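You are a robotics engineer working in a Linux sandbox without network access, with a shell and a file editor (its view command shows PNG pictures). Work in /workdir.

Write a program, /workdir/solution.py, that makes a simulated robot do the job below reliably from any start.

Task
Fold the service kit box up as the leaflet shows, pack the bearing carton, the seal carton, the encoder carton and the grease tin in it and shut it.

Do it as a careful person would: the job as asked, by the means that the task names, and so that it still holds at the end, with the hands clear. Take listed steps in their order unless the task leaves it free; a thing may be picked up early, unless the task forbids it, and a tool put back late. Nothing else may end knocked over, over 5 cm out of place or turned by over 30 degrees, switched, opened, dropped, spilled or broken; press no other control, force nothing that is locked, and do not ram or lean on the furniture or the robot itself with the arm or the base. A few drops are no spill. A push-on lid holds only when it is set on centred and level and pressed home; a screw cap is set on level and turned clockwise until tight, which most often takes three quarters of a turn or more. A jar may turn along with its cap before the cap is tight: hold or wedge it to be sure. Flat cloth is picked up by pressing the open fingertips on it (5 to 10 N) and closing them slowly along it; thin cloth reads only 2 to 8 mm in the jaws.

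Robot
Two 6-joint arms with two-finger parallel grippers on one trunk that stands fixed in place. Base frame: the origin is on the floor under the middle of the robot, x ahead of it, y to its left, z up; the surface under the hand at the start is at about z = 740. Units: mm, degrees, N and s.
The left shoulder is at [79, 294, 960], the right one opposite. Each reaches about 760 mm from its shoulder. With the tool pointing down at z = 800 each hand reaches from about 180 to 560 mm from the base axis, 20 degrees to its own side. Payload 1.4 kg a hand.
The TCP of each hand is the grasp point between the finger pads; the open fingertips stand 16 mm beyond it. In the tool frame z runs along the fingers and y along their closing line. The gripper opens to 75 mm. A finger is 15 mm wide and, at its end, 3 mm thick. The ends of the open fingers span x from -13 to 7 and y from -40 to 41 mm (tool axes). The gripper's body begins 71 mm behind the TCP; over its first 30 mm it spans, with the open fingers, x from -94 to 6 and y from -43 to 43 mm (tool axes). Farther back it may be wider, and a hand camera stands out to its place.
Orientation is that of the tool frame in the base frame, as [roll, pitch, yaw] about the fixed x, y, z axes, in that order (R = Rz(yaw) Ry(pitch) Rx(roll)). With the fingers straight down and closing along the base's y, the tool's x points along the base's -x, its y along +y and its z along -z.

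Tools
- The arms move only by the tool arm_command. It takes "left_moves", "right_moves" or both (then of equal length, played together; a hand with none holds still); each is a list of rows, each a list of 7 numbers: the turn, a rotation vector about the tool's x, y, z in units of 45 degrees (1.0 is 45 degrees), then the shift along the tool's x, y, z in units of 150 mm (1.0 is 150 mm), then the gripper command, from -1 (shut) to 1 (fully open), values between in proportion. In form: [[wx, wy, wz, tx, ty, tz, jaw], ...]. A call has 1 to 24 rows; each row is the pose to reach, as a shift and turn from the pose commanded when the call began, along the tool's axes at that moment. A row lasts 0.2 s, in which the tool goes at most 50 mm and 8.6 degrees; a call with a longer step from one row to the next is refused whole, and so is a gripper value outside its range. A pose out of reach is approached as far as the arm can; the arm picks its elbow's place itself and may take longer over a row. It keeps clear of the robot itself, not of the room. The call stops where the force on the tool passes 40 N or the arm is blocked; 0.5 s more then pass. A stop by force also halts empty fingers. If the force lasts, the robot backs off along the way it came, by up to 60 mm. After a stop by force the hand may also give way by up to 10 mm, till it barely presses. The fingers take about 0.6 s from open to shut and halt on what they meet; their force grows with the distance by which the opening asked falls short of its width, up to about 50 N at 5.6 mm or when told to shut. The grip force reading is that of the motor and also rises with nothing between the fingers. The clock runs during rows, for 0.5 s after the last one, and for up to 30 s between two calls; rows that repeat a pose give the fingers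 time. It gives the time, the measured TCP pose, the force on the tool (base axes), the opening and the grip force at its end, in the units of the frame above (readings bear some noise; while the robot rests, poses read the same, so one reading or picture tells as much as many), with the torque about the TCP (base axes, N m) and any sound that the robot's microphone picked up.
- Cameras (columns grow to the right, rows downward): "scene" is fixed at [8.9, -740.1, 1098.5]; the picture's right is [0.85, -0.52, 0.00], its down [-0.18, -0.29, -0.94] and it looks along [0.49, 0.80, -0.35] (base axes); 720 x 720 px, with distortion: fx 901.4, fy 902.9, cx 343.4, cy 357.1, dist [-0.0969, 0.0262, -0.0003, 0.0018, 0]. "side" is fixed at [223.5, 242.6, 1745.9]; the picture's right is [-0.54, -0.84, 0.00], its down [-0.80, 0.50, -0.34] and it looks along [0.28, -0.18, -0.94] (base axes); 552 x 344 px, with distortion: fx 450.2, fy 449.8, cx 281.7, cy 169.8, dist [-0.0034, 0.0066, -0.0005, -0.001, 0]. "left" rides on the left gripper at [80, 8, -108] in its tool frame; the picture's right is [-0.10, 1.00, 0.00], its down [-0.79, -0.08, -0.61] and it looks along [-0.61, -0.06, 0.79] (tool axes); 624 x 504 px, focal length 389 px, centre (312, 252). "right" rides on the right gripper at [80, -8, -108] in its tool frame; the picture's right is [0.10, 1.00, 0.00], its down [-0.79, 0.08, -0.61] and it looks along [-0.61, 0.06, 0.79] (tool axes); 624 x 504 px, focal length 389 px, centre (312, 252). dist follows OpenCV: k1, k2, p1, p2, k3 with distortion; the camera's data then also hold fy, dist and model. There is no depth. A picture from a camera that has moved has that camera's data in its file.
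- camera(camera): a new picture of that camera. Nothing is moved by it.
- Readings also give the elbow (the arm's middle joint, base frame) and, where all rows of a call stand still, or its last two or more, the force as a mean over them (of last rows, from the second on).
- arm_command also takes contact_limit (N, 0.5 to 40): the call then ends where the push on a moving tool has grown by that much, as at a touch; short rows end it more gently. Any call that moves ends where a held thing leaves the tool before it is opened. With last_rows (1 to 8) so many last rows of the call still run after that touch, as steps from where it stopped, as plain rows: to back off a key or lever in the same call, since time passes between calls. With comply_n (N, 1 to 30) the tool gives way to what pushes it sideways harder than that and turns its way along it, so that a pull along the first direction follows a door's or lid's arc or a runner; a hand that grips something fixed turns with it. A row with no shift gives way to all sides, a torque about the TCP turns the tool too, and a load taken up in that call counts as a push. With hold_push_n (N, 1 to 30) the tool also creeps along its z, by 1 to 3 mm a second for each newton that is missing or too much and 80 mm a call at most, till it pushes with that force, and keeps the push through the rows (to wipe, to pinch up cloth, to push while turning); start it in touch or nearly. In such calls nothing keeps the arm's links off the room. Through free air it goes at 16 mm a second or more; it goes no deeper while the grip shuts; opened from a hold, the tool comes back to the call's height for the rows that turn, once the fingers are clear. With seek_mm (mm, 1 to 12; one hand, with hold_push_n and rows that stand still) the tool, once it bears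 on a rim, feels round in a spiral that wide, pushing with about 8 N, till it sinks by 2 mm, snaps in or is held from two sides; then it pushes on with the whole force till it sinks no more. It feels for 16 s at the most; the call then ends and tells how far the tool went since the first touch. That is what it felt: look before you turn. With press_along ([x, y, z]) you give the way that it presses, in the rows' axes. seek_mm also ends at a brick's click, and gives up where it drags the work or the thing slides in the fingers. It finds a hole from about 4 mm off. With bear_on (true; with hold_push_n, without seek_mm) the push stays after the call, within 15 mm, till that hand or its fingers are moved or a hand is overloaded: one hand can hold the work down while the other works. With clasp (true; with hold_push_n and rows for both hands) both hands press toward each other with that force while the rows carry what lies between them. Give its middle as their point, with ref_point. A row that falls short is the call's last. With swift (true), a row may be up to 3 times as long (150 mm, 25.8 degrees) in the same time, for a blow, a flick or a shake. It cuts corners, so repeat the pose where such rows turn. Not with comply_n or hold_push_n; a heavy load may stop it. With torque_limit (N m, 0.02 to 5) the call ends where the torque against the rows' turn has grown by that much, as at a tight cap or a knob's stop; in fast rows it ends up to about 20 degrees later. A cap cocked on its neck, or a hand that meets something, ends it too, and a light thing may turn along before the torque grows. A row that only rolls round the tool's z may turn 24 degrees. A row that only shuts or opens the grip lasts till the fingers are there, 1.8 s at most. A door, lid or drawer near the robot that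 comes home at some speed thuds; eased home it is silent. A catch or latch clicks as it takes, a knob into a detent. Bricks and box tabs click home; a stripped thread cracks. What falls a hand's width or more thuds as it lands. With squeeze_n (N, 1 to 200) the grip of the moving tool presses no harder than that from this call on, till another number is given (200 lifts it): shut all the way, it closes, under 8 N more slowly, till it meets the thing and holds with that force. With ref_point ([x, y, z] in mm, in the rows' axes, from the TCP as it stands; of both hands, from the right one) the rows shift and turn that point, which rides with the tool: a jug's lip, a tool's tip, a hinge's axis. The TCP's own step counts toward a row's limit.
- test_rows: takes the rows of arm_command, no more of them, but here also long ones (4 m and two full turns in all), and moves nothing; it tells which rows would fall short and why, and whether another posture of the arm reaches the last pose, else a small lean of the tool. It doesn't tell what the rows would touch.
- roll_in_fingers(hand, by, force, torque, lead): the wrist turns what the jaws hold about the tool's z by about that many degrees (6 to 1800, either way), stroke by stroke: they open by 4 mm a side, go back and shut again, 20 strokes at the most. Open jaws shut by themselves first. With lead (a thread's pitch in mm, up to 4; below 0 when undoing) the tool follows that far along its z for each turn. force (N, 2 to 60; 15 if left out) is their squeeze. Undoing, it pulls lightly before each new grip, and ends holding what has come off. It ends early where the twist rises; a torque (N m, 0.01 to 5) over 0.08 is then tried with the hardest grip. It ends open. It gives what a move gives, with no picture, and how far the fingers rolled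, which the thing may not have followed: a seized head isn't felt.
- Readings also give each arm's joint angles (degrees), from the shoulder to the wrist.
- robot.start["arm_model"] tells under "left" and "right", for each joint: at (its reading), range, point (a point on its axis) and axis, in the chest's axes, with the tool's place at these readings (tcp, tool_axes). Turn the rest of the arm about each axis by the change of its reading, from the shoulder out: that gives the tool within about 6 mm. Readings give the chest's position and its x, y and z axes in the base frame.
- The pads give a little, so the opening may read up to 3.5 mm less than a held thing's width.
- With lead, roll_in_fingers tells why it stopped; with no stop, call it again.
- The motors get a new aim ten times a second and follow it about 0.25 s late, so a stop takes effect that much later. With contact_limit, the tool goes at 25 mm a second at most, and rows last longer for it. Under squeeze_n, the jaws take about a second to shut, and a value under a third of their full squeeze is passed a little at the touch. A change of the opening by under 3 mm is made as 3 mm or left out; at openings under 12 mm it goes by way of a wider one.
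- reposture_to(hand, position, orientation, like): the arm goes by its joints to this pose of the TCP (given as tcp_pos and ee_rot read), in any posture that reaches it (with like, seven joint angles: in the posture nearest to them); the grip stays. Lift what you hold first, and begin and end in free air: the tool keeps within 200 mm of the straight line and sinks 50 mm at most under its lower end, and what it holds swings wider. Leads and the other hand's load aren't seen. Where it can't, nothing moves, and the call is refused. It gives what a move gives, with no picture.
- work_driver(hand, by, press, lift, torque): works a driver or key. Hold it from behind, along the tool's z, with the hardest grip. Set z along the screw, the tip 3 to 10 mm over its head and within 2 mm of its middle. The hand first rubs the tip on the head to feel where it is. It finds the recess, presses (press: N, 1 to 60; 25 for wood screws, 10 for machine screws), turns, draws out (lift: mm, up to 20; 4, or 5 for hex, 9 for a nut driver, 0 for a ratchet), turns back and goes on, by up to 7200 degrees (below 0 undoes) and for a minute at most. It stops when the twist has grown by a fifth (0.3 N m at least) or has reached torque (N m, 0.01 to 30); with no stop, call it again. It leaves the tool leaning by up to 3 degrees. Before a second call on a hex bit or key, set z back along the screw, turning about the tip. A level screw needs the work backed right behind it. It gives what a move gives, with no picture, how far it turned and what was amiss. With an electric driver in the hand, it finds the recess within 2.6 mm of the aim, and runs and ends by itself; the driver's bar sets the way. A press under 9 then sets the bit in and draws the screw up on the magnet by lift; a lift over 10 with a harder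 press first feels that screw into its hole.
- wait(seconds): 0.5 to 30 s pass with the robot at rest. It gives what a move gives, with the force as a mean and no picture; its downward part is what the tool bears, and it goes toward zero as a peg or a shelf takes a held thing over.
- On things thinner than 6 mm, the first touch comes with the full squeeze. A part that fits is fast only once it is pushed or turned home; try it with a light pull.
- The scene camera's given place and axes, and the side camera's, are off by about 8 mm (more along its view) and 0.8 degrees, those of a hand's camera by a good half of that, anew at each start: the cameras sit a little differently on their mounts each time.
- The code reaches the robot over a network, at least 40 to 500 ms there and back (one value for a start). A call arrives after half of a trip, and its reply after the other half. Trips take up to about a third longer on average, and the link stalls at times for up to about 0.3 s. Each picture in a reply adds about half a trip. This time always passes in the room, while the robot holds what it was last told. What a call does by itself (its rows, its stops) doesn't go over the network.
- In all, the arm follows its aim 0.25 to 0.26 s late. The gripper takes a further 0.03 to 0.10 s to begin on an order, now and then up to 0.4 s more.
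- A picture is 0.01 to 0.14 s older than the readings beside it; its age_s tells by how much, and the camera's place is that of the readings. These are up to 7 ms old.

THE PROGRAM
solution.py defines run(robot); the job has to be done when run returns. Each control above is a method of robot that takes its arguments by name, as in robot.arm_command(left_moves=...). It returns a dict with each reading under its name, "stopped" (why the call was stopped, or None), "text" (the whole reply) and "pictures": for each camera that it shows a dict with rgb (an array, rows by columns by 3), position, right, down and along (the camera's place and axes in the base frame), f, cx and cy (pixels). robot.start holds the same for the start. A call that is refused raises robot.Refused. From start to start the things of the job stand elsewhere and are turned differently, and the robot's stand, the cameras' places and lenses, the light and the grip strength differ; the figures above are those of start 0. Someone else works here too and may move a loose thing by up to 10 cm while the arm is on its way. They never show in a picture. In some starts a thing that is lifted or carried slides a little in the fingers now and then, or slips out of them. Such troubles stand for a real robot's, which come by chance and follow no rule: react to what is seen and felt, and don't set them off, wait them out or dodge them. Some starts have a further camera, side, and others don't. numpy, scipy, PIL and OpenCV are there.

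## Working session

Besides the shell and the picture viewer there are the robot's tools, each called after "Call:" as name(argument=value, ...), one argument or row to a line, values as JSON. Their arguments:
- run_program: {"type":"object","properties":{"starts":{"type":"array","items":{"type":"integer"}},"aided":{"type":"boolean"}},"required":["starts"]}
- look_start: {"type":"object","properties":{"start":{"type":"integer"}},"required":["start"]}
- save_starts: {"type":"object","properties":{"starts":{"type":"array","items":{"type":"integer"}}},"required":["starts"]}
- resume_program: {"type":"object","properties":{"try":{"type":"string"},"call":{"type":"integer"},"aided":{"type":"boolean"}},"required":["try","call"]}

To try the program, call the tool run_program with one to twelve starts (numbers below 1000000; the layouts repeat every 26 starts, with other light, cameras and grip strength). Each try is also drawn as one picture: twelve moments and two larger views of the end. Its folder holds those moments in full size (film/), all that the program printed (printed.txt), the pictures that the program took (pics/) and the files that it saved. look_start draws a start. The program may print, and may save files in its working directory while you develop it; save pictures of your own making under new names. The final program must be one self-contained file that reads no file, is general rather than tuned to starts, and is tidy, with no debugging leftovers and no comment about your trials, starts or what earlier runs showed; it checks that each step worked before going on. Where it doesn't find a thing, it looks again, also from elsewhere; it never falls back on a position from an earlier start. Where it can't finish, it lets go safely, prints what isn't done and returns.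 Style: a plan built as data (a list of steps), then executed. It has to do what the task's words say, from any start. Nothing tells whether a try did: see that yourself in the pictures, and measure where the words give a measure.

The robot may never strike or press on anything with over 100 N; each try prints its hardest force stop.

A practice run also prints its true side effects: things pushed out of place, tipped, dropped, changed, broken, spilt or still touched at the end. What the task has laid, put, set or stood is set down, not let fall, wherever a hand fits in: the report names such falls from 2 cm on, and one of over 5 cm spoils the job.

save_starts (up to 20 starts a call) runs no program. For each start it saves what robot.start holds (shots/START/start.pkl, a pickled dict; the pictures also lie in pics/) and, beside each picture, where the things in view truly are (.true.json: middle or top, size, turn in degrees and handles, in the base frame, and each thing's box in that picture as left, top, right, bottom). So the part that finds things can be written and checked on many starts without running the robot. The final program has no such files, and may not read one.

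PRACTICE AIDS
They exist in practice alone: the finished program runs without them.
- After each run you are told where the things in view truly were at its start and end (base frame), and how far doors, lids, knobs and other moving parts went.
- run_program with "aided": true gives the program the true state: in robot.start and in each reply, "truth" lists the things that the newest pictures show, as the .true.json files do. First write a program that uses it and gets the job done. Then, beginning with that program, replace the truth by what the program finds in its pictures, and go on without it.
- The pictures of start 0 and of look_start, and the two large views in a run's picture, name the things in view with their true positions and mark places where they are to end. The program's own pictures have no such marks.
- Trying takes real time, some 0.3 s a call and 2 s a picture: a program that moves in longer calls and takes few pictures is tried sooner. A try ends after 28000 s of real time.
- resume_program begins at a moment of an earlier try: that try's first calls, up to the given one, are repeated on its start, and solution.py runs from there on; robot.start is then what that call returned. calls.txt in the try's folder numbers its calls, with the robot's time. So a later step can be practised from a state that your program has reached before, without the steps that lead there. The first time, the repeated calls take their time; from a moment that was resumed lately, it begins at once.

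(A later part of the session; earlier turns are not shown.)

```bash
cd /workdir; ls; wc -l dev/*.py; cat tmp/full.txt; cat dev/mk.sh
```

```text
dev
old
old2
pics
runs
shots
solution.py
start0
tmp
    15 dev/cal1.py
    38 dev/cal2.py
    11 dev/cal3.py
     5 dev/calls.py
    20 dev/coll.py
    66 dev/core0.py
    33 dev/dbg.py
    16 dev/dry.py
     6 dev/ed.py
    55 dev/exp0.py
    45 dev/fake.py
    21 dev/kin0.py
     6 dev/lg.py
    36 dev/old_shape.py
   137 dev/p1_math.py
    43 dev/p1b_shape.py
   179 dev/p2_robot.py
   134 dev/p3_box.py
   205 dev/p4_see.py
   215 dev/p5_belief.py
    46 dev/p5b_find.py
   160 dev/p6_plan.py
   378 dev/p7_job.py
   124 dev/p7a_slide.py
   226 dev/p7b_fold.py
   237 dev/p7c_hem.py
   178 dev/p7d_lid.py
   129 dev/p7e_pack.py
    61 dev/p7f_main.py
    43 dev/replay.py
    16 dev/sheet.py
    11 dev/snaps.py
    26 dev/util.py
    20 dev/vis.py
    46 dev/x1.py
   124 dev/x2.py
    59 dev/x3.py
  3170 total
job.survey()
job.spy.say('LEFT',[str(s) for s in carry_out(job,make_plan(job))])
cd /workdir; (cat dev/p1_math.py dev/p1b_shape.py dev/p2_robot.py dev/p3_box.py dev/p4_see.py dev/p5_belief.py dev/p5b_find.py dev/p6_plan.py dev/p7*.py dev/dbg.py dev/x3.py; echo; echo "def work(job):"; sed 's/^/    /'; cat <<G
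def run(robot):
    spy=Spy(robot); job=Aided(spy)
    try: work(job)
    except Trouble as e: spy.say('TROUBLE',e)
    finally: spy.dump()
G
) > solution.py
```

```bash
cd /workdir; cat dev/p2_robot.py dev/p3_box.py
```

```text
# ------------------------------------------------------------------ motion

OPEN, TIP = 75.0, 16.0
WORK_MIDDLE = vec(400, 0, 750)
MOST_GIVE = 102.0  # an arm that trails its command by much more counts as blocked


def true_pose(hand, q, error):
    """The TCP's pose, given the errors of the six readings and of the arm's mount."""
    tcp, axes = forward(hand, q + error[:6])
    tilt = turned_by(error[9:12])
    return (tcp - WORK_MIDDLE) @ tilt.T + WORK_MIDDLE + error[6:9], tilt @ axes


class Trouble(Exception):
    """A step did not go as planned."""


@dataclass
class Goal:
    """A point of the tool, where it is to be, and the force it is to exert there."""
    point: np.ndarray
    axes: np.ndarray
    jaw: float
    offset: np.ndarray = field(default_factory=lambda: vec(0, 0, TIP))
    force: np.ndarray = field(default_factory=lambda: np.zeros(3))
    moment: np.ndarray = field(default_factory=lambda: np.zeros(3))

    @property
    def tcp(self):
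        return self.point - apply(self.axes, self.offset)

    @classmethod
    def stack(cls, goals):
        return cls(*(np.array([getattr(g, f.name) for g in goals], float) for f in fields(cls)))

    def slack(self, **changes):
        return replace(self, force=0 * self.force, moment=0 * self.moment, **changes)

    def shifted(self, by, **changes):
        return replace(self, point=self.point + by, **changes)

    def toward(self, other, share):
        mix = lambda a, b: a + (b - a) * share
        offset = mix(self.offset, other.offset)
        axes = self.axes @ turned_by(turn_of(self.axes.T @ other.axes) * share)
        return Goal(mix(self.point, other.point), axes, mix(self.jaw, other.jaw), offset,
                    mix(self.force, other.force), mix(self.moment, other.moment))


class Arm:
    """One arm: what it was last told, what it reads, and how far the readings are off."""

    def __init__(self, name, reply):
        self.name = name
        self.error = np.zeros(12)
        self.read(reply)
        self.commanded = (self.read_tcp, self.read_axes)
        self.jaw = min(self.width, OPEN)
        self.settle()

    def read(self, reply):
        get = lambda key: np.array(reply[f"{self.name}_{key}"], float)
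        self.read_tcp = get("tcp_pos")
        self.read_axes = Rotation.from_euler("xyz", get("ee_rot"), degrees=True).as_matrix()
        self.q = inverse(self.name, self.read_tcp, self.read_axes)
        self.width, self.grip = float(get("grip_width")), float(get("finger_force"))
        self.load = get("ft_force")

    def pose(self):
        return true_pose(self.name, self.q, self.error)

    def at(self, offset=(0, 0, TIP)):
        tcp, axes = self.pose()
        return tcp + axes @ np.asarray(offset, float)

    def settle(self):
        """Take the commanded pose as the start of the next path."""
        tcp, axes = true_pose(self.name, inverse(self.name, *self.commanded), self.error)
        self.goal = Goal(tcp + TIP * axes[:, 2], axes, self.jaw)

    def demands(self, goal):
        """The joint readings at a goal, how much farther the joints are sent for its force, and the way that this asks of the TCP."""
        back = turned_by(-self.error[9:])
        tcp, point = ((p - WORK_MIDDLE - self.error[6:9]) @ back.T + WORK_MIDDLE for p in (goal.tcp, goal.point))
        q = inverse(self.name, tcp, back @ goal.axes)
        turns, give = yielding(self.name, q, point, goal.force, goal.moment)
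        return q - self.error[:6], turns * (MOST_GIVE / np.maximum(give, MOST_GIVE))[..., None], give

    def joints_for(self, goal):
        return sum(self.demands(goal)[:2])


class Body:
    """Both arms and the cameras."""

    def __init__(self, robot):
        self.robot = robot
        self.reply = robot.start
        self.arms = {h: Arm(h, robot.start) for h in HANDS}
        self.sounds = []

    def picture(self, camera):
        return self.robot.camera(camera=camera)["pictures"][camera]

    def stay(self, hand, reply):
        """Command the pose that a hand reads, so that its next rows begin from a known one."""
        with suppress(self.robot.Refused):
            self.robot.reposture_to(hand=hand, position=reply[f"{hand}_tcp_pos"], orientation=reply[f"{hand}_ee_rot"],
                                    like=reply[f"{hand}_joint angles"])

    def paced(self, stops, step, turn):
        """Rows through the stops, given as (joint angles, jaw) per hand, none of them too long."""
        rows = {h: [(inverse(h, *self.arms[h].commanded), self.arms[h].jaw)] for h in stops}
        for k in range(max(map(len, stops.values()))):
            legs = {h: (rows[h][-1], s[min(k, len(s) - 1)]) for h, s in stops.items()}
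            count = 1
            for h, ((a, _), (b, _)) in legs.items():
                tcp, axes = forward(h, np.clip(np.linspace(a, b, 21), JOINT_LOW, JOINT_HIGH))
                turns = turn_of(axes[:-1].transpose(0, 2, 1) @ axes[1:])
                count = max(count, math.ceil(20 * np.linalg.norm(np.diff(tcp, axis=0), axis=1).max() / step),
                            math.ceil(20 * np.linalg.norm(turns, axis=1).max() / turn))
            for h, ((a, jaw_a), (b, jaw_b)) in legs.items():
                rows[h] += zip(np.linspace(a, b, count + 1)[1:], np.linspace(jaw_a, jaw_b, count + 1)[1:])
        return {h: r[1:] for h, r in rows.items()}

    def play(self, stops, step=45.0, turn=8.0, carrying=False, **options):
        """Run the hands through their stops together. True if they got to the end."""
        while all(stops.values()):
            rows, moves, last = self.paced(stops, step, turn), {}, {}
            for h, r in rows.items():
                tcp0, axes0 = self.arms[h].commanded
                moves[f"{h}_moves"] = []
                for q, jaw in r[:24]:
                    tcp, axes = forward(h, np.clip(q, JOINT_LOW, JOINT_HIGH))
                    row = [*turn_of(axes0.T @ axes) / 45, *axes0.T @ (tcp - tcp0) / 150,
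                           np.clip(2 * jaw / OPEN - 1, -1, 1)]
                    moves[f"{h}_moves"].append([float(x) for x in row])
                    last[h] = (tcp, axes), jaw
            self.reply = reply = self.robot.arm_command(**moves, **options)
            self.sounds += re.findall(r"click|thud|crack", "".join(re.findall(r"heard:.*", reply["text"])))
            short = [h for h in rows if f"{h} hand out of reach" in reply["text"]]
            for h, arm in self.arms.items():
                arm.read(reply)
                if h in rows:
                    arm.commanded, arm.jaw = last[h]
                    if reply["stopped"] or h in short:
                        arm.commanded = (arm.read_tcp, arm.read_axes)
            for h in short * (not reply["stopped"]):
                self.stay(h, reply)
            slipped = re.search(r"row (\d+).*held thing left", reply["stopped"] or "")
            if short or reply["stopped"] and (carrying or not slipped):
                for h in rows:
                    self.arms[h].settle()
                return False
            done = min(int(slipped[1]), len(r) - 1) if slipped else 24
            stops = {h: r[done:] for h, r in rows.items()}
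        return True

    def follow(self, paths, step=30.0, turn=6.0, hold=0, **options):
        """Move the hands through their goals together, on straight lines."""
        stops = {h: [] for h in paths}
        for k in range(max(map(len, paths.values()))):
            legs = {h: (self.arms[h].goal, p[min(k, len(p) - 1)]) for h, p in paths.items()}
            count = 1
            for h, (a, b) in legs.items():
                (p0, r0), (p1, r1) = (forward(h, self.arms[h].joints_for(g)) for g in (a, b))
                count = max(count, math.ceil(np.linalg.norm(p1 - p0) / step),
                            math.ceil(np.linalg.norm(turn_of(r0.T @ r1)) / turn))
            for h, (a, b) in legs.items():
                goals = [a.toward(b, (i + 1) / count) for i in range(count)]
                stops[h] += [(self.arms[h].joints_for(g), g.jaw) for g in goals]
                self.arms[h].goal = b
        return self.play({h: s + s[-1:] * hold for h, s in stops.items()}, 48.0, 8.4, **options)

    def move(self, hand, *goals, **options):
        return self.follow({hand: goals}, **options)


# ---------------------------------------------------------- the box's shape
# Box frame: origin in the middle of the floor, u across, v toward the lid.

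TABLE, CARD = 740.0, 3.0
HALF_U, HALF_V, WALL = 91.5, 81.6, 53.0
EAR_V, ROLL_V, LID_V, FLAP_V, WING_U = 78.2, 141.5, 134.6, 287.4, 87.0


@dataclass
class Panel:
    parent: str
    pivot: np.ndarray
    axis: np.ndarray
    outline: np.ndarray


def make_panels():
    def panel(parent, pivot, axis, outline):
        points = np.array([(*p, 0) for p in outline], float)
        if np.cross(points, np.roll(points, -1, 0))[:, 2].sum() < 0:
            points = points[::-1]
        return Panel(parent, vec(*pivot, 0), np.asarray(axis, float), points)

    def both_halves(half):
        return half + [(-u, v) for u, v in reversed(half)]

    panels = {
        "floor": panel("", (0, 0), EX, both_halves([(HALF_U, -HALF_V), (HALF_U, HALF_V)])),
        "front": panel("floor", (0, -HALF_V), -EX, both_halves([(HALF_U, -HALF_V), (HALF_U, -LID_V)])),
        "top": panel("front", (0, -LID_V), -EX, both_halves([(89, -LID_V), (89, -ROLL_V)])),
        "inner": panel("top", (0, -ROLL_V), -EX, both_halves(
            [(89, -ROLL_V), (86.5, -192.2), (68, -192.2), (66, -195), (36, -195), (34, -192.2)])),
        "back": panel("floor", (0, HALF_V), EX, both_halves([(HALF_U, HALF_V), (HALF_U, LID_V)])),
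        "lid": panel("back", (0, LID_V), EX, both_halves([(WING_U, LID_V), (WING_U, FLAP_V)])),
        "flap": panel("lid", (0, FLAP_V), EX, both_halves([(82, FLAP_V), (70, 331.8)])),
    }
    ear = [(94, EAR_V), (142.6, EAR_V), (142.6, 118.7), (132.6, 139), (94, 139)]
    wing = [(WING_U, 140.5), (102.5, 148), (119, 167.2), (130.8, 192), (130.8, 264.5), (WING_U, 282)]
    for s, mark in ((1, "+"), (-1, "-")):
        side = [(HALF_U, -EAR_V), (HALF_U + WALL, -EAR_V), (HALF_U + WALL, EAR_V), (HALF_U, EAR_V)]
        panels["side" + mark] = panel("floor", (s * HALF_U, 0), -s * EY, [(s * u, v) for u, v in side])
        panels["wing" + mark] = panel("lid", (s * WING_U, 0), -s * EY, [(s * u, v) for u, v in wing])
        for t, end in ((-1, "front"), (1, "back")):
            panels[f"{end} ear{mark}"] = panel("side" + mark, (0, t * EAR_V), t * EX, [(s * u, t * v) for u, v in ear])
    return panels


PANELS = make_panels()


def edge_samples(spacing=5.0):
    """Points along the panels' edges: panel index, place, direction."""
    rows = []
    for k, p in enumerate(PANELS.values()):
        for a, b in zip(p.outline, np.roll(p.outline, -1, 0)):
            count = int(np.linalg.norm(b - a) / spacing)
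            rows += [(k, a + (b - a) * (i + 0.5) / count, unit(b - a)) for i in range(count)]
    return [np.array(column) for column in zip(*rows)]


def blank_map():
    """The panel that each cell of the flat blank belongs to, four cells to the millimetre."""
    cells = np.full((2800, 2800), 255, np.uint8)
    for k, p in enumerate(PANELS.values()):
        cv2.fillPoly(cells, [(4 * p.outline[:, 1::-1] + 1400).round().astype(np.int32)], k)
    return cells


EDGE_PANEL, EDGE_PLACE, EDGE_ALONG = edge_samples()
BLANK_MAP = blank_map()


@dataclass
class Box:
    """Where the box lies and how far each crease is folded."""
    centre: np.ndarray
    yaw: float
    angles: dict = field(default_factory=lambda: dict.fromkeys(PANELS, 0.0))

    @property
    def axes(self):
        return rot(EZ, self.yaw)

    def at(self, u, v, height=0.0):
        """A place given from the floor's upper face."""
        return vec(*self.centre, TABLE + CARD) + self.axes @ vec(u, v, height)

    def folded(self, angles):
        return replace(self, angles={**self.angles, **angles})

    def toward(self, other, share):
        return replace(self, centre=self.centre + (other.centre - self.centre) * share, yaw=self.yaw + (other.yaw - self.yaw) * share)

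    def distance(self, other):
        """About how far its ends have to go."""
        return np.linalg.norm(other.centre - self.centre) + 3 * abs(wrap(other.yaw - self.yaw))

    def holds(self, point):
        return bool((np.abs((point - self.at(0, 0)) @ self.axes)[:2] < (HALF_U - 12, HALF_V - 12)).all())

    def outline(self):
        """Points along the edges of all panels."""
        return np.concatenate([EDGE_PLACE[EDGE_PANEL == k][::3] @ r.T + t for k, (r, t) in enumerate(list(self.frames().values())[1:])])

    def frames(self):
        out = {"": (self.axes, vec(*self.centre, TABLE + CARD / 2))}
        for name, p in PANELS.items():
            (r, t), own = out[p.parent], rot(p.axis, self.angles[name])
            out[name] = r @ own, t + r @ (p.pivot - own @ p.pivot)
        return out

    def on(self, name, u, v, height=0.0):
        """Where a point of the flat blank has gone with its panel."""
        r, t = self.frames()[name]
        return r @ vec(u, v, height) + t

    def solids(self):
        """The corners of each panel, given from the box's foot."""
        frames = replace(self, centre=np.zeros(2), yaw=0.0).frames()
        return [(1, (np.vstack([p.outline - CARD / 2 * EZ, p.outline + CARD / 2 * EZ]) @ frames[n][0].T + frames[n][1] - TABLE * EZ))
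                for n, p in PANELS.items()]

    def first_hit(self, origin, rays):
        """After how many of its lengths each ray meets the card."""
        nearest = np.full(rays.shape[:-1], np.inf)
        for k, (r, t) in enumerate(list(self.frames().values())[1:]):
            start, ahead = (origin - t) @ r, rays @ r
            for level in (-CARD / 2, CARD / 2):
                far = (level - start[2]) / (ahead[..., 2] + 1e-9)
                cell = np.clip(4 * (start[:2] + far[..., None] * ahead[..., :2]) + 1400.5, 0, 2799).astype(int)
                nearest = np.where((BLANK_MAP[cell[..., 0], cell[..., 1]] == k) & (far > 0), np.minimum(nearest, far), nearest)
        return nearest
```

```bash
cd /workdir; cat dev/p7_job.py dev/p7a_slide.py
```

```text
# ----------------------------------------------------------------- the job

LEVEL = vec(1, 1, 0)
LOST = 0.25  # the misfit above which the box is searched for
# Where the left hand looks round from: its place, its camera's side, its lean and its roll. The right hand mirrors it.
SURVEY = (((390, 150, 990), 180, 20, 0), ((330, 280, 990), 235, 15, 0), ((330, 240, 900), 120, 5, -15), ((400, 130, 880), 190, 12, -25))


class Job:
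    """The robot, what it believes about the room, and the moves that all steps share."""

    def __init__(self, robot):
        self.body = Body(robot)
        self.arms = self.body.arms
        self.belief = Belief(self.body)
        self.fixed = [name for name in robot.start["pictures"] if name not in HANDS]
        self.things, self.held, self.edge = {}, {}, 0.0
        self.whim, self.chance = 0.0, np.random.default_rng(0)

    @property
    def box(self):
        return self.belief.box

    def look(self, *cameras, folds=None, moved=2.0):
        """See where the box is, which may have moved a little, and how far the creases named in `folds` are folded.
        If the pictures speak against the result, the fixed cameras are asked too, and then the box is searched for."""
        belief, folds = self.belief, folds or {}
        views = [belief.view(name) for name in dict.fromkeys(cameras + ("scene",) * bool(folds))]
        before = belief.x.copy(), belief.cov.copy()
        if belief.follow(views, folds, moved) < LOST:
            return views
        views += [belief.view(name) for name in self.fixed if name not in [view.name for view in views]]
        for searching, span, turn in (([], 0, 0), ([v for v in views if v.name in self.fixed], 140, 40), (views, 400, 80)):
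            belief.x, belief.cov = before[0].copy(), before[1].copy()
            if searching:
                belief.search(searching, [self.box], span, turn)
            if belief.follow(views, folds, 5) < LOST:
                return views
        belief.x, belief.cov = before
        belief.refresh(views)
        raise Trouble("the box does not look as it should")

    def lookouts(self, places):
        """Take the hands to such of the places as are free, one after another."""
        for (place, facing, lean, roll), (hand, s) in product(places, zip(HANDS, (1, -1))):
            goal = Goal(vec(*place) * (1, s, 1), tool_axes(s * facing, lean, s * roll), OPEN, np.zeros(3))
            if rank(self.body, [Way(hand, [goal])], self.blocks(), self.edge) and self.go(hand, self.arms[hand].joints_for(goal), OPEN):
                yield hand

    def look_round(self):
        """Pictures from the survey's places."""
        for hand in self.lookouts(SURVEY):
            view = self.belief.view(hand)
            self.belief.fit(view, (40, 24, 16, 10, 6, 4, 3))
            self.belief.refresh([view])
            yield view

    def review(self, creases):
        """After trouble: see with all cameras where the box lies and what became of its creases."""
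        views = self.look(*self.fixed, *self.lookouts(SURVEY[:1]), folds=creases, moved=8)
        self.belief.recheck(views, [name for name in PANELS if name not in (*named(creases), *self.belief.fast)])

    def survey(self):
        """Find the blank, learn from it how far the arms and cameras are off, and find what else is on the table."""
        belief = self.belief
        views = [belief.view(name, picture) for name, picture in self.body.robot.start["pictures"].items()]
        belief.search(views, [Box(vec(430, 0), yaw) for yaw in (0, 180)], 260, 88)
        views += self.look_round()
        belief.refresh(views)
        self.edge = table_edge(views)
        self.things["leaflet"] = find_leaflet(views, self.edge)
        for name in SIZES:
            self.spot(name, views)
        return views

    def spot(self, name, views, near=WORK_MIDDLE, span=640):
        """Note where pictures show a thing. False if they don't."""
        thing = find_thing(views, name, near, span, TABLE)
        if thing and self.box.holds(thing.centre):
            thing = find_thing(views, name, thing.centre, 12, TABLE + CARD)
        if thing:
            self.things[name] = thing
        return bool(thing)

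    def find(self, name):
        """Find a thing anew: from where the cameras are, and else from the survey's places."""
        if not self.spot(name, [self.belief.view(camera) for camera in (*self.fixed, *HANDS)]):
            if not any(self.spot(name, [view]) for view in self.look_round()):
                raise Trouble("it is not found")

    def blocks(self, without=(), box=None):
        things = [block for name, block in self.things.items() if name not in without]
        return panel_blocks(box or self.box, without) + things

    def plan(self, ways, box, without=()):
        """The feasible ways, the best first. After several failures chance has a say, so that another one is tried."""
        ways = [replace(w, cost=w.cost + self.whim * self.chance.random()) for w in ways]
        ways = rank(self.body, ways, self.blocks(without, box), self.edge)
        if not ways:
            raise Trouble("it is out of reach")
        return ways

    def go(self, hand, end, jaw):
        """The jaws close before the way, or open after it."""
        arm, held = self.arms[hand], self.held.get(hand)
        blocks, narrow = [replace(b, half=b.half + 22 * bool(held)) for b in self.blocks([held])], min(jaw, arm.jaw)
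        way = route(self.body, hand, end, arm.width if held else narrow, blocks)
        if way is None:
            return False
        stops = [(inverse(hand, *arm.commanded), narrow)] * int(narrow < arm.jaw) + [(q, narrow) for q in way]
        if not self.body.play({hand: stops + [(end, jaw)] * int(narrow < jaw)}, carrying=bool(held)):
            raise Trouble(f"the {hand} arm was stopped on its way")
        arm.settle()
        return True

    def rest(self, hand):
        arm = self.arms[hand]
        if np.abs(inverse(hand, *arm.commanded) - REST[hand]).max() > 1:
            if not self.go(hand, REST[hand], arm.jaw if self.held.get(hand) else OPEN):
                raise Trouble(f"the {hand} arm has no clear way back")

    def travel(self, hand, goal):
        """Through free air to a goal."""
        end = self.arms[hand].joints_for(goal)
        if not self.go(hand, end, goal.jaw):
            self.rest(hand)
            if not self.go(hand, end, goal.jaw):
                raise Trouble(f"the {hand} arm has no clear way there")
        self.arms[hand].goal = goal

    def make_room(self, way):
        """Take the other arm back if it stands near where this one is to work."""
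        idle = self.arms[other(way.hand)]
        if ball_gaps(way.balls, balls(idle.name, idle.q, idle.jaw)).min() < 70:
            self.rest(idle.name)

    def approach(self, way):
        """Go to where a way begins, and see whether the box still lies as it did."""
        before = self.box
        self.travel(way.hand, way.goals[0])
        self.look(way.hand)
        if before.distance(self.box) > 25:
            raise Trouble("the box is not where it was")

    def move(self, hand, *goals, **options):
        self.follow({hand: goals}, **options)

    def follow(self, paths, **options):
        if not self.body.follow(paths, **options):
            raise Trouble(self.body.reply["stopped"] or "a pose was out of reach")

    def land(self, hand, touching, pressing):
        """Come down gently on something hard."""
        self.move(hand, touching.shifted(6 * EZ), step=15)
        self.move(hand, touching, touching.toward(pressing, 0.4), step=5)
        self.move(hand, pressing, step=12)

    def miss(self, hand, goal):
        return goal.point - self.arms[hand].at(goal.offset)

    def aim(self, hand, goal, within=1.2):
        """Go to a goal and take out what the joints' friction leaves. Returns that correction."""
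        arm, told = self.arms[hand], goal
        self.move(hand, goal, step=20)
        for _ in range(2):
            miss = self.miss(hand, goal)
            if np.linalg.norm(miss) < within:
                break
            if np.linalg.norm(miss) > 35:
                raise Trouble(f"the {hand} hand does not get to its place")
            told = told.shifted(0.8 * miss, axes=turned_by(0.6 * turn_of(goal.axes @ arm.pose()[1].T)) @ told.axes)
            self.move(hand, told)
        return told.point - goal.point

    def track(self, goals, shifts, gain=0.6, **options):
        """Go to one goal a hand. `shifts` gathers what the hands named in it fall short by."""
        self.follow({h: [g.shifted(shifts.get(h, 0))] for h, g in goals.items()}, **options)
        for h in shifts.keys() & goals.keys():
            shift = shifts[h] + gain * self.miss(h, goals[h])
            shifts[h] = shift * 25 / max(np.linalg.norm(shift), 25)

    def let_go(self):
        """Set down what is held, ease off, open and take both hands back."""
        for hand, arm in self.arms.items():
            arm.commanded = (arm.read_tcp, arm.read_axes)
            arm.settle()
            if self.held.pop(hand, None) and arm.width > 20:
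                self.body.move(hand, arm.goal.shifted((TABLE - arm.at()[2]) * EZ), step=10, contact_limit=12)
            eased, rise = replace(arm.goal, jaw=min(arm.width + 40, OPEN)), np.clip(TABLE + 150 - arm.at()[2], 0, 90)
            back = eased.shifted(-0.5 * rise * eased.axes[:, 2])
            self.body.move(hand, eased, eased, back, back.shifted(0.6 * rise * EZ))
        for hand in HANDS + HANDS:
            with suppress(Trouble):
                self.go(hand, REST[hand], OPEN)


@dataclass
class Step:
    """A line of the plan. It offers ways for a working hand and for a helping one, does its work by the
    best of them, and is done when its panel stays folded by `least` degrees. It aims at `angle`."""
    name: str
    angle: float = 0.0
    least: float = 0.0
    tries = setbacks = 0
    comfort = 4.5  # the cost of its ways above which a better place for the box is sought

    def __str__(self):
        return f"{type(self).__name__.lower()} {self.name}"

    def progress(self, job):
        return job.box.angles[self.name]

    def done(self, job):
        return self.progress(job) > self.least

    def spoilt(self, job):
        """Whether its work has come undone again."""
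        return self.progress(job) < min(self.least - 8, 55)

    def outcome(self, box):
        return box.folded({self.name: max(self.angle, box.angles[self.name])})

    def touched(self):
        return family(self.name)

    def creases(self):
        """The creases that it bends, and the angles between which they may come to rest."""
        return {self.name: (-5, 110)}

    def prepare(self, job):
        pass

    def helpers(self, job, box):
        return []

    def mismatch(self, worker, helper):
        return 0.0

    def choose(self, job, box):
        workers, helpers = job.plan(self.workers(job, box), box, self.touched()), self.helpers(job, box)
        if not helpers:
            return workers[:1]
        return best_pair(workers[:30], self.rank_helpers(job, helpers, box), self.mismatch)

    def rank_helpers(self, job, ways, box):
        return job.plan(ways, box)


class Crease:
    """A place on a crease, and the hand's stance over it: jaws across the crease."""

    def __init__(self, box, name, along, camera=1, lean=0.0):
        panel = PANELS[name]
        r, t = box.frames()[panel.parent]
        self.name, self.stance, self.camera, self.lean = name, (along, camera, lean), camera, lean
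        self.point = r @ (panel.pivot + along * np.abs(panel.axis)) + t
        self.axis, self.up = r @ panel.axis, r[:, 2]
        self.out = np.cross(self.up, self.axis)
        self.upright = np.column_stack([camera * self.axis, -camera * self.out, -self.up]) @ rot(EY, -lean)

    def on(self, box):
        return Crease(box, self.name, *self.stance)

    def ray(self, angle):
        return self.out * cosd(angle) + self.up * sind(angle)

    def axes(self, roll):
        """The hand's body rolls toward the inside of the fold."""
        return rot(self.axis, roll) @ self.upright

    def inner_tip(self, width):
        return tip_point(self.lean, self.camera * width / 2)

    def outer_tip(self, width):
        return tip_point(self.lean, -self.camera * width / 2)


def stances(box, name, places, leans=(-25, -10, 0, 15, 30, 42)):
    for along, camera, lean in product(places, (1, -1), leans):
        crease = Crease(box, name, along, camera, lean)
        for hand in HANDS:
            yield hand, crease, 0.4 * abs(lean - 10) / 30


def crease_moment(name, angle):
    """N mm that it takes to fold a crease this far."""
    length = np.ptp(PANELS[name].outline @ PANELS[name].axis)
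    stiffness = 0.025 if name == "top" else 0.04 if PANELS[name].axis[0] else 0.092
    return length * min(stiffness * min(angle, 0.38 * angle + 10.5), 2.0)


SPRING_BACK = 0.65  # the share of a fold beyond its elastic part that stays


def overfold(rest):
    """How far a crease has to go for it to spring back to `rest`."""
    return rest / SPRING_BACK + 17


# ----------------------------------------------------------- holding the box

def tip_point(lean, across=0.0):
    """The corner of the fingertips that touches first."""
    return vec(np.interp(lean, (-5, 5), (-5, 6)), across, TIP)


def pin_ways(box, spots, push=np.zeros(3)):
    """Ways to press the open fingertips on card that lies flat. A spot is u, v and the force."""
    ways = []
    for facing, lean in product(range(0, 360, 24), (-20, 0, 18, 32, 43)):
        axes = tool_axes(box.yaw + facing, lean)
        for (u, v, weight), hand in product(spots, HANDS):
            down = Goal(box.at(u, v), axes, OPEN, tip_point(lean), -weight * EZ)
            ways.append(Way(hand, [down.slack().shifted(75 * EZ), bracing(down, push), down], abs(lean - 10) / 100, (u, v)))
    return ways


def pin(job, way):
    job.approach(way)
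    down = replace(way.goals[-1], point=job.box.at(*way.detail))
    job.move(way.hand, down.slack().shifted(8 * EZ), down.slack(), down, step=20)
    miss = job.miss(way.hand, down)
    if abs(miss[2]) > 12:
        raise Trouble("the holding hand did not land on the card")
    return down.shifted(-miss * LEVEL)


def unpin(job, hand, down):
    job.move(hand, down.slack(), down.slack().shifted(75 * EZ), step=40)


def bracing(down, force):
    """The holding hand's goal while the other one pushes on the box with `force`."""
    return replace(down, force=down.force - 0.7 * force * LEVEL)


def braced(job, hand, path, shift, down, **options):
    """One hand works while the other one holds against it. Returns how far the first falls short."""
    job.follow({hand: [g.shifted(shift) for g in path], other(hand): [bracing(down, g.force) for g in path]}, **options)
    return job.miss(hand, path[-1])


UPRIGHT, ASTRIDE = 12.0, 44.0


def wall_grip(crease, box, jaw, beyond=0.0):
    """Fingers on both faces of a standing wall. They hold it up to `beyond` degrees nearer to upright."""
    crease, angle = crease.on(box), min(box.angles[crease.name] + beyond, 90)
    return Goal(crease.point + 24 * crease.ray(angle), crease.axes(angle - 90), jaw)


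def drawn_back(goal, by, jaw=36):
    return goal.shifted(-by * goal.axes[:, 2], jaw=jaw)


def hold_ways(box, places):
    ways = []
    for name in places:
        for hand, crease, cost in stances(box, name, places[name]):
            grip = wall_grip(crease, box, ASTRIDE, UPRIGHT)
            ways.append(Way(hand, [drawn_back(grip, 60, ASTRIDE), grip], cost, crease))
    return ways


def hold(job, way):
    """Take the box by a wall. Returns the hand's goal."""
    job.approach(way)
    grip = wall_grip(way.detail, job.box, ASTRIDE, UPRIGHT)
    grip = grip.shifted(job.aim(way.hand, drawn_back(grip, 40, ASTRIDE)))
    job.move(way.hand, grip, step=20)
    job.move(way.hand, replace(grip, jaw=0), hold=3, squeeze_n=35)
    return replace(grip, jaw=0)


def release(job, hand, grip):
    job.move(hand, grip.slack(), *(drawn_back(grip.slack(), by, ASTRIDE) for by in (0, 0, 60)))


# --------------------------------------------------------- sliding the box

def carried(goal, box, there):
    """A goal that has moved with the box."""
    turn = rot(EZ, there.yaw - box.yaw)
    return replace(goal, point=there.at(0, 0) + turn @ (goal.point - box.at(0, 0)), axes=turn @ goal.axes)


HANDLES = {"side+": (-35, 0, 35), "side-": (-35, 0, 35), "wing+": (225,), "wing-": (225,), "flap": (0,)}


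def slide(job, goal):
    """Take the box by a panel that stands up, and slide it to a place or a part of the way."""
    box = job.box
    walls = {n: places for n, places in HANDLES.items() if box.angles[n] > 55 and ("side" in n or box.angles["back"] < 5)}
    grips = job.plan(hold_ways(box, walls), box, walls) if walls else []
    for share in (1, 0.6, 0.3):
        there = box.toward(goal, share)
        later = lambda w: [carried(g, box, b) for g in w.goals for b in (box.toward(there, 0.5), there)]
        ways = [replace(w, goals=w.goals + later(w), cost=w.cost + 2 * ("side" not in w.detail.name)) for w in grips]
        ways = rank(job.body, ways, list(job.things.values()), job.edge)
        if ways:
            break
    else:
        raise Trouble("the box cannot be slid")
    way, hand = ways[0], ways[0].hand
    job.note("slide", hand, way.detail.name, way.detail.stance, "%.1f" % way.cost)
    job.rest(other(hand))
    hold(job, way)
    end = wall_grip(way.detail, there, 0, UPRIGHT).shifted(-job.miss(hand, wall_grip(way.detail, job.box, 0, UPRIGHT)))
    job.move(hand, end, step=15, turn=3)
    release(job, hand, end.shifted(job.aim(hand, end, 2.5)))
    job.belief.expect_place(there, 10)
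    job.look(hand, "scene")
    turn = rot(EZ, job.box.yaw - box.yaw)
    for thing in job.things.values():
        if box.holds(thing.centre):
            thing.centre, thing.axes = job.box.at(0, 0) + turn @ (thing.centre - box.at(0, 0)), turn @ thing.axes


def overhangs(box, edge):
    return min(box.centre[0] - 65, box.outline()[:, 0].mean() - 70) < edge


def crowding(job, box, there):
    """How unwelcome a place for the box is, for the table's edge and what stands in the way."""
    def overlaps(b):
        points = b.outline()
        gaps = [t.gaps(points * LEVEL + (TABLE + 2) * EZ).min() for t in job.things.values() if not box.holds(t.centre)]
        return np.array(gaps)

    fixed = np.array([name not in CELLS for name, t in job.things.items() if not box.holds(t.centre)])
    least = np.min([overlaps(box.toward(there, share)) for share in (0.25, 0.5, 0.75, 1)], 0)
    struck = least < np.minimum(overlaps(box) - 1, np.where(fixed, 25, 8))
    return (struck * np.where(fixed, PROHIBITIVE, 3)).sum() + PROHIBITIVE * (overhangs(there, job.edge) or there.outline()[:, 0].min() < 175)


GOOD_ENOUGH = 4.5


def effort(job, step, box):
    """The chosen ways for a step, and their cost."""
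    try:
        ways = step.choose(job, box)
    except Trouble:
        return 2 * PROHIBITIVE, None
    return sum(w.cost for w in ways), ways


def rough_effort(job, step, box, places):
    """A quick estimate of a step's cost with the box at each of the places."""
    workers, helpers = step.workers(job, box), step.helpers(job, box)
    costs = [strain_elsewhere(job.arms[h], workers, box, places) for h in HANDS]
    if helpers:
        costs = [c + strain_elsewhere(job.arms[other(h)], helpers, box, places) for c, h in zip(costs, HANDS)]
    return np.minimum(*costs)


def better_place(job, steps, present):
    """A place for the box that suits the next step, and if it can be those after it."""
    box = job.box
    if all(box.angles[name] < 55 for name in HANDLES):
        return None
    places = np.array(list(product(range(330, 520, 25), range(-160, 161, 40), np.arange(-45, 46, 15) + 180 * round(box.yaw / 180))), float)
    boxes = [replace(box, centre=p[:2], yaw=p[2]) for p in places]
    extra = np.array([crowding(job, box, b) + box.distance(b) / 250 for b in boxes])
    keep = np.nonzero(extra < PROHIBITIVE)[0]
    rough, later = rough_effort(job, steps[0], box, places[keep]), steps[0].outcome(box)
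    keep, rough = keep[rough < PROHIBITIVE], rough[rough < PROHIBITIVE]
    if not len(keep):
        return None
    for step in steps[1:4]:
        extra[keep] += 0.3 * np.minimum(rough_effort(job, step, later, places[keep]), 2 * GOOD_ENOUGH)
        later = step.outcome(later)
    best, lowest, tried = None, np.inf, []
    for k in keep[np.argsort(rough + extra[keep])]:
        if len(tried) >= (8 if best else 25):
            break
        if all(boxes[k].distance(b) > 45 for b in tried):
            tried.append(boxes[k])
            cost = effort(job, steps[0], boxes[k])[0]
            if cost < min(0.75 * present, PROHIBITIVE) and cost + extra[k] < lowest:
                best, lowest = boxes[k], cost + extra[k]
    return best


def arrange(job, steps, comfort):
    """Ways for the first of the steps. The box is slid to a better place first if they are awkward."""
    cost, ways = effort(job, steps[0], job.box)
    cost += PROHIBITIVE * overhangs(job.box, job.edge - 25)
    for allowed in np.minimum(comfort + vec(0, 2, 4, 5), PROHIBITIVE):
        there = better_place(job, steps, cost) if cost > allowed else None
        if there is None:
            break
        job.note("awkward", steps[0], "%.1f" % cost, "to", there.centre, there.yaw)
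        slide(job, there)
        cost, ways = effort(job, steps[0], job.box)
    if ways is None:
        raise Trouble("it is out of reach")
    job.note("==", steps[0], [(w.hand, getattr(w.detail, "stance", None) or [getattr(d, "stance", d) for d in w.detail or ()], round(float(w.cost), 1)) for w in ways])
    job.make_room(ways[-1])
    return ways
```

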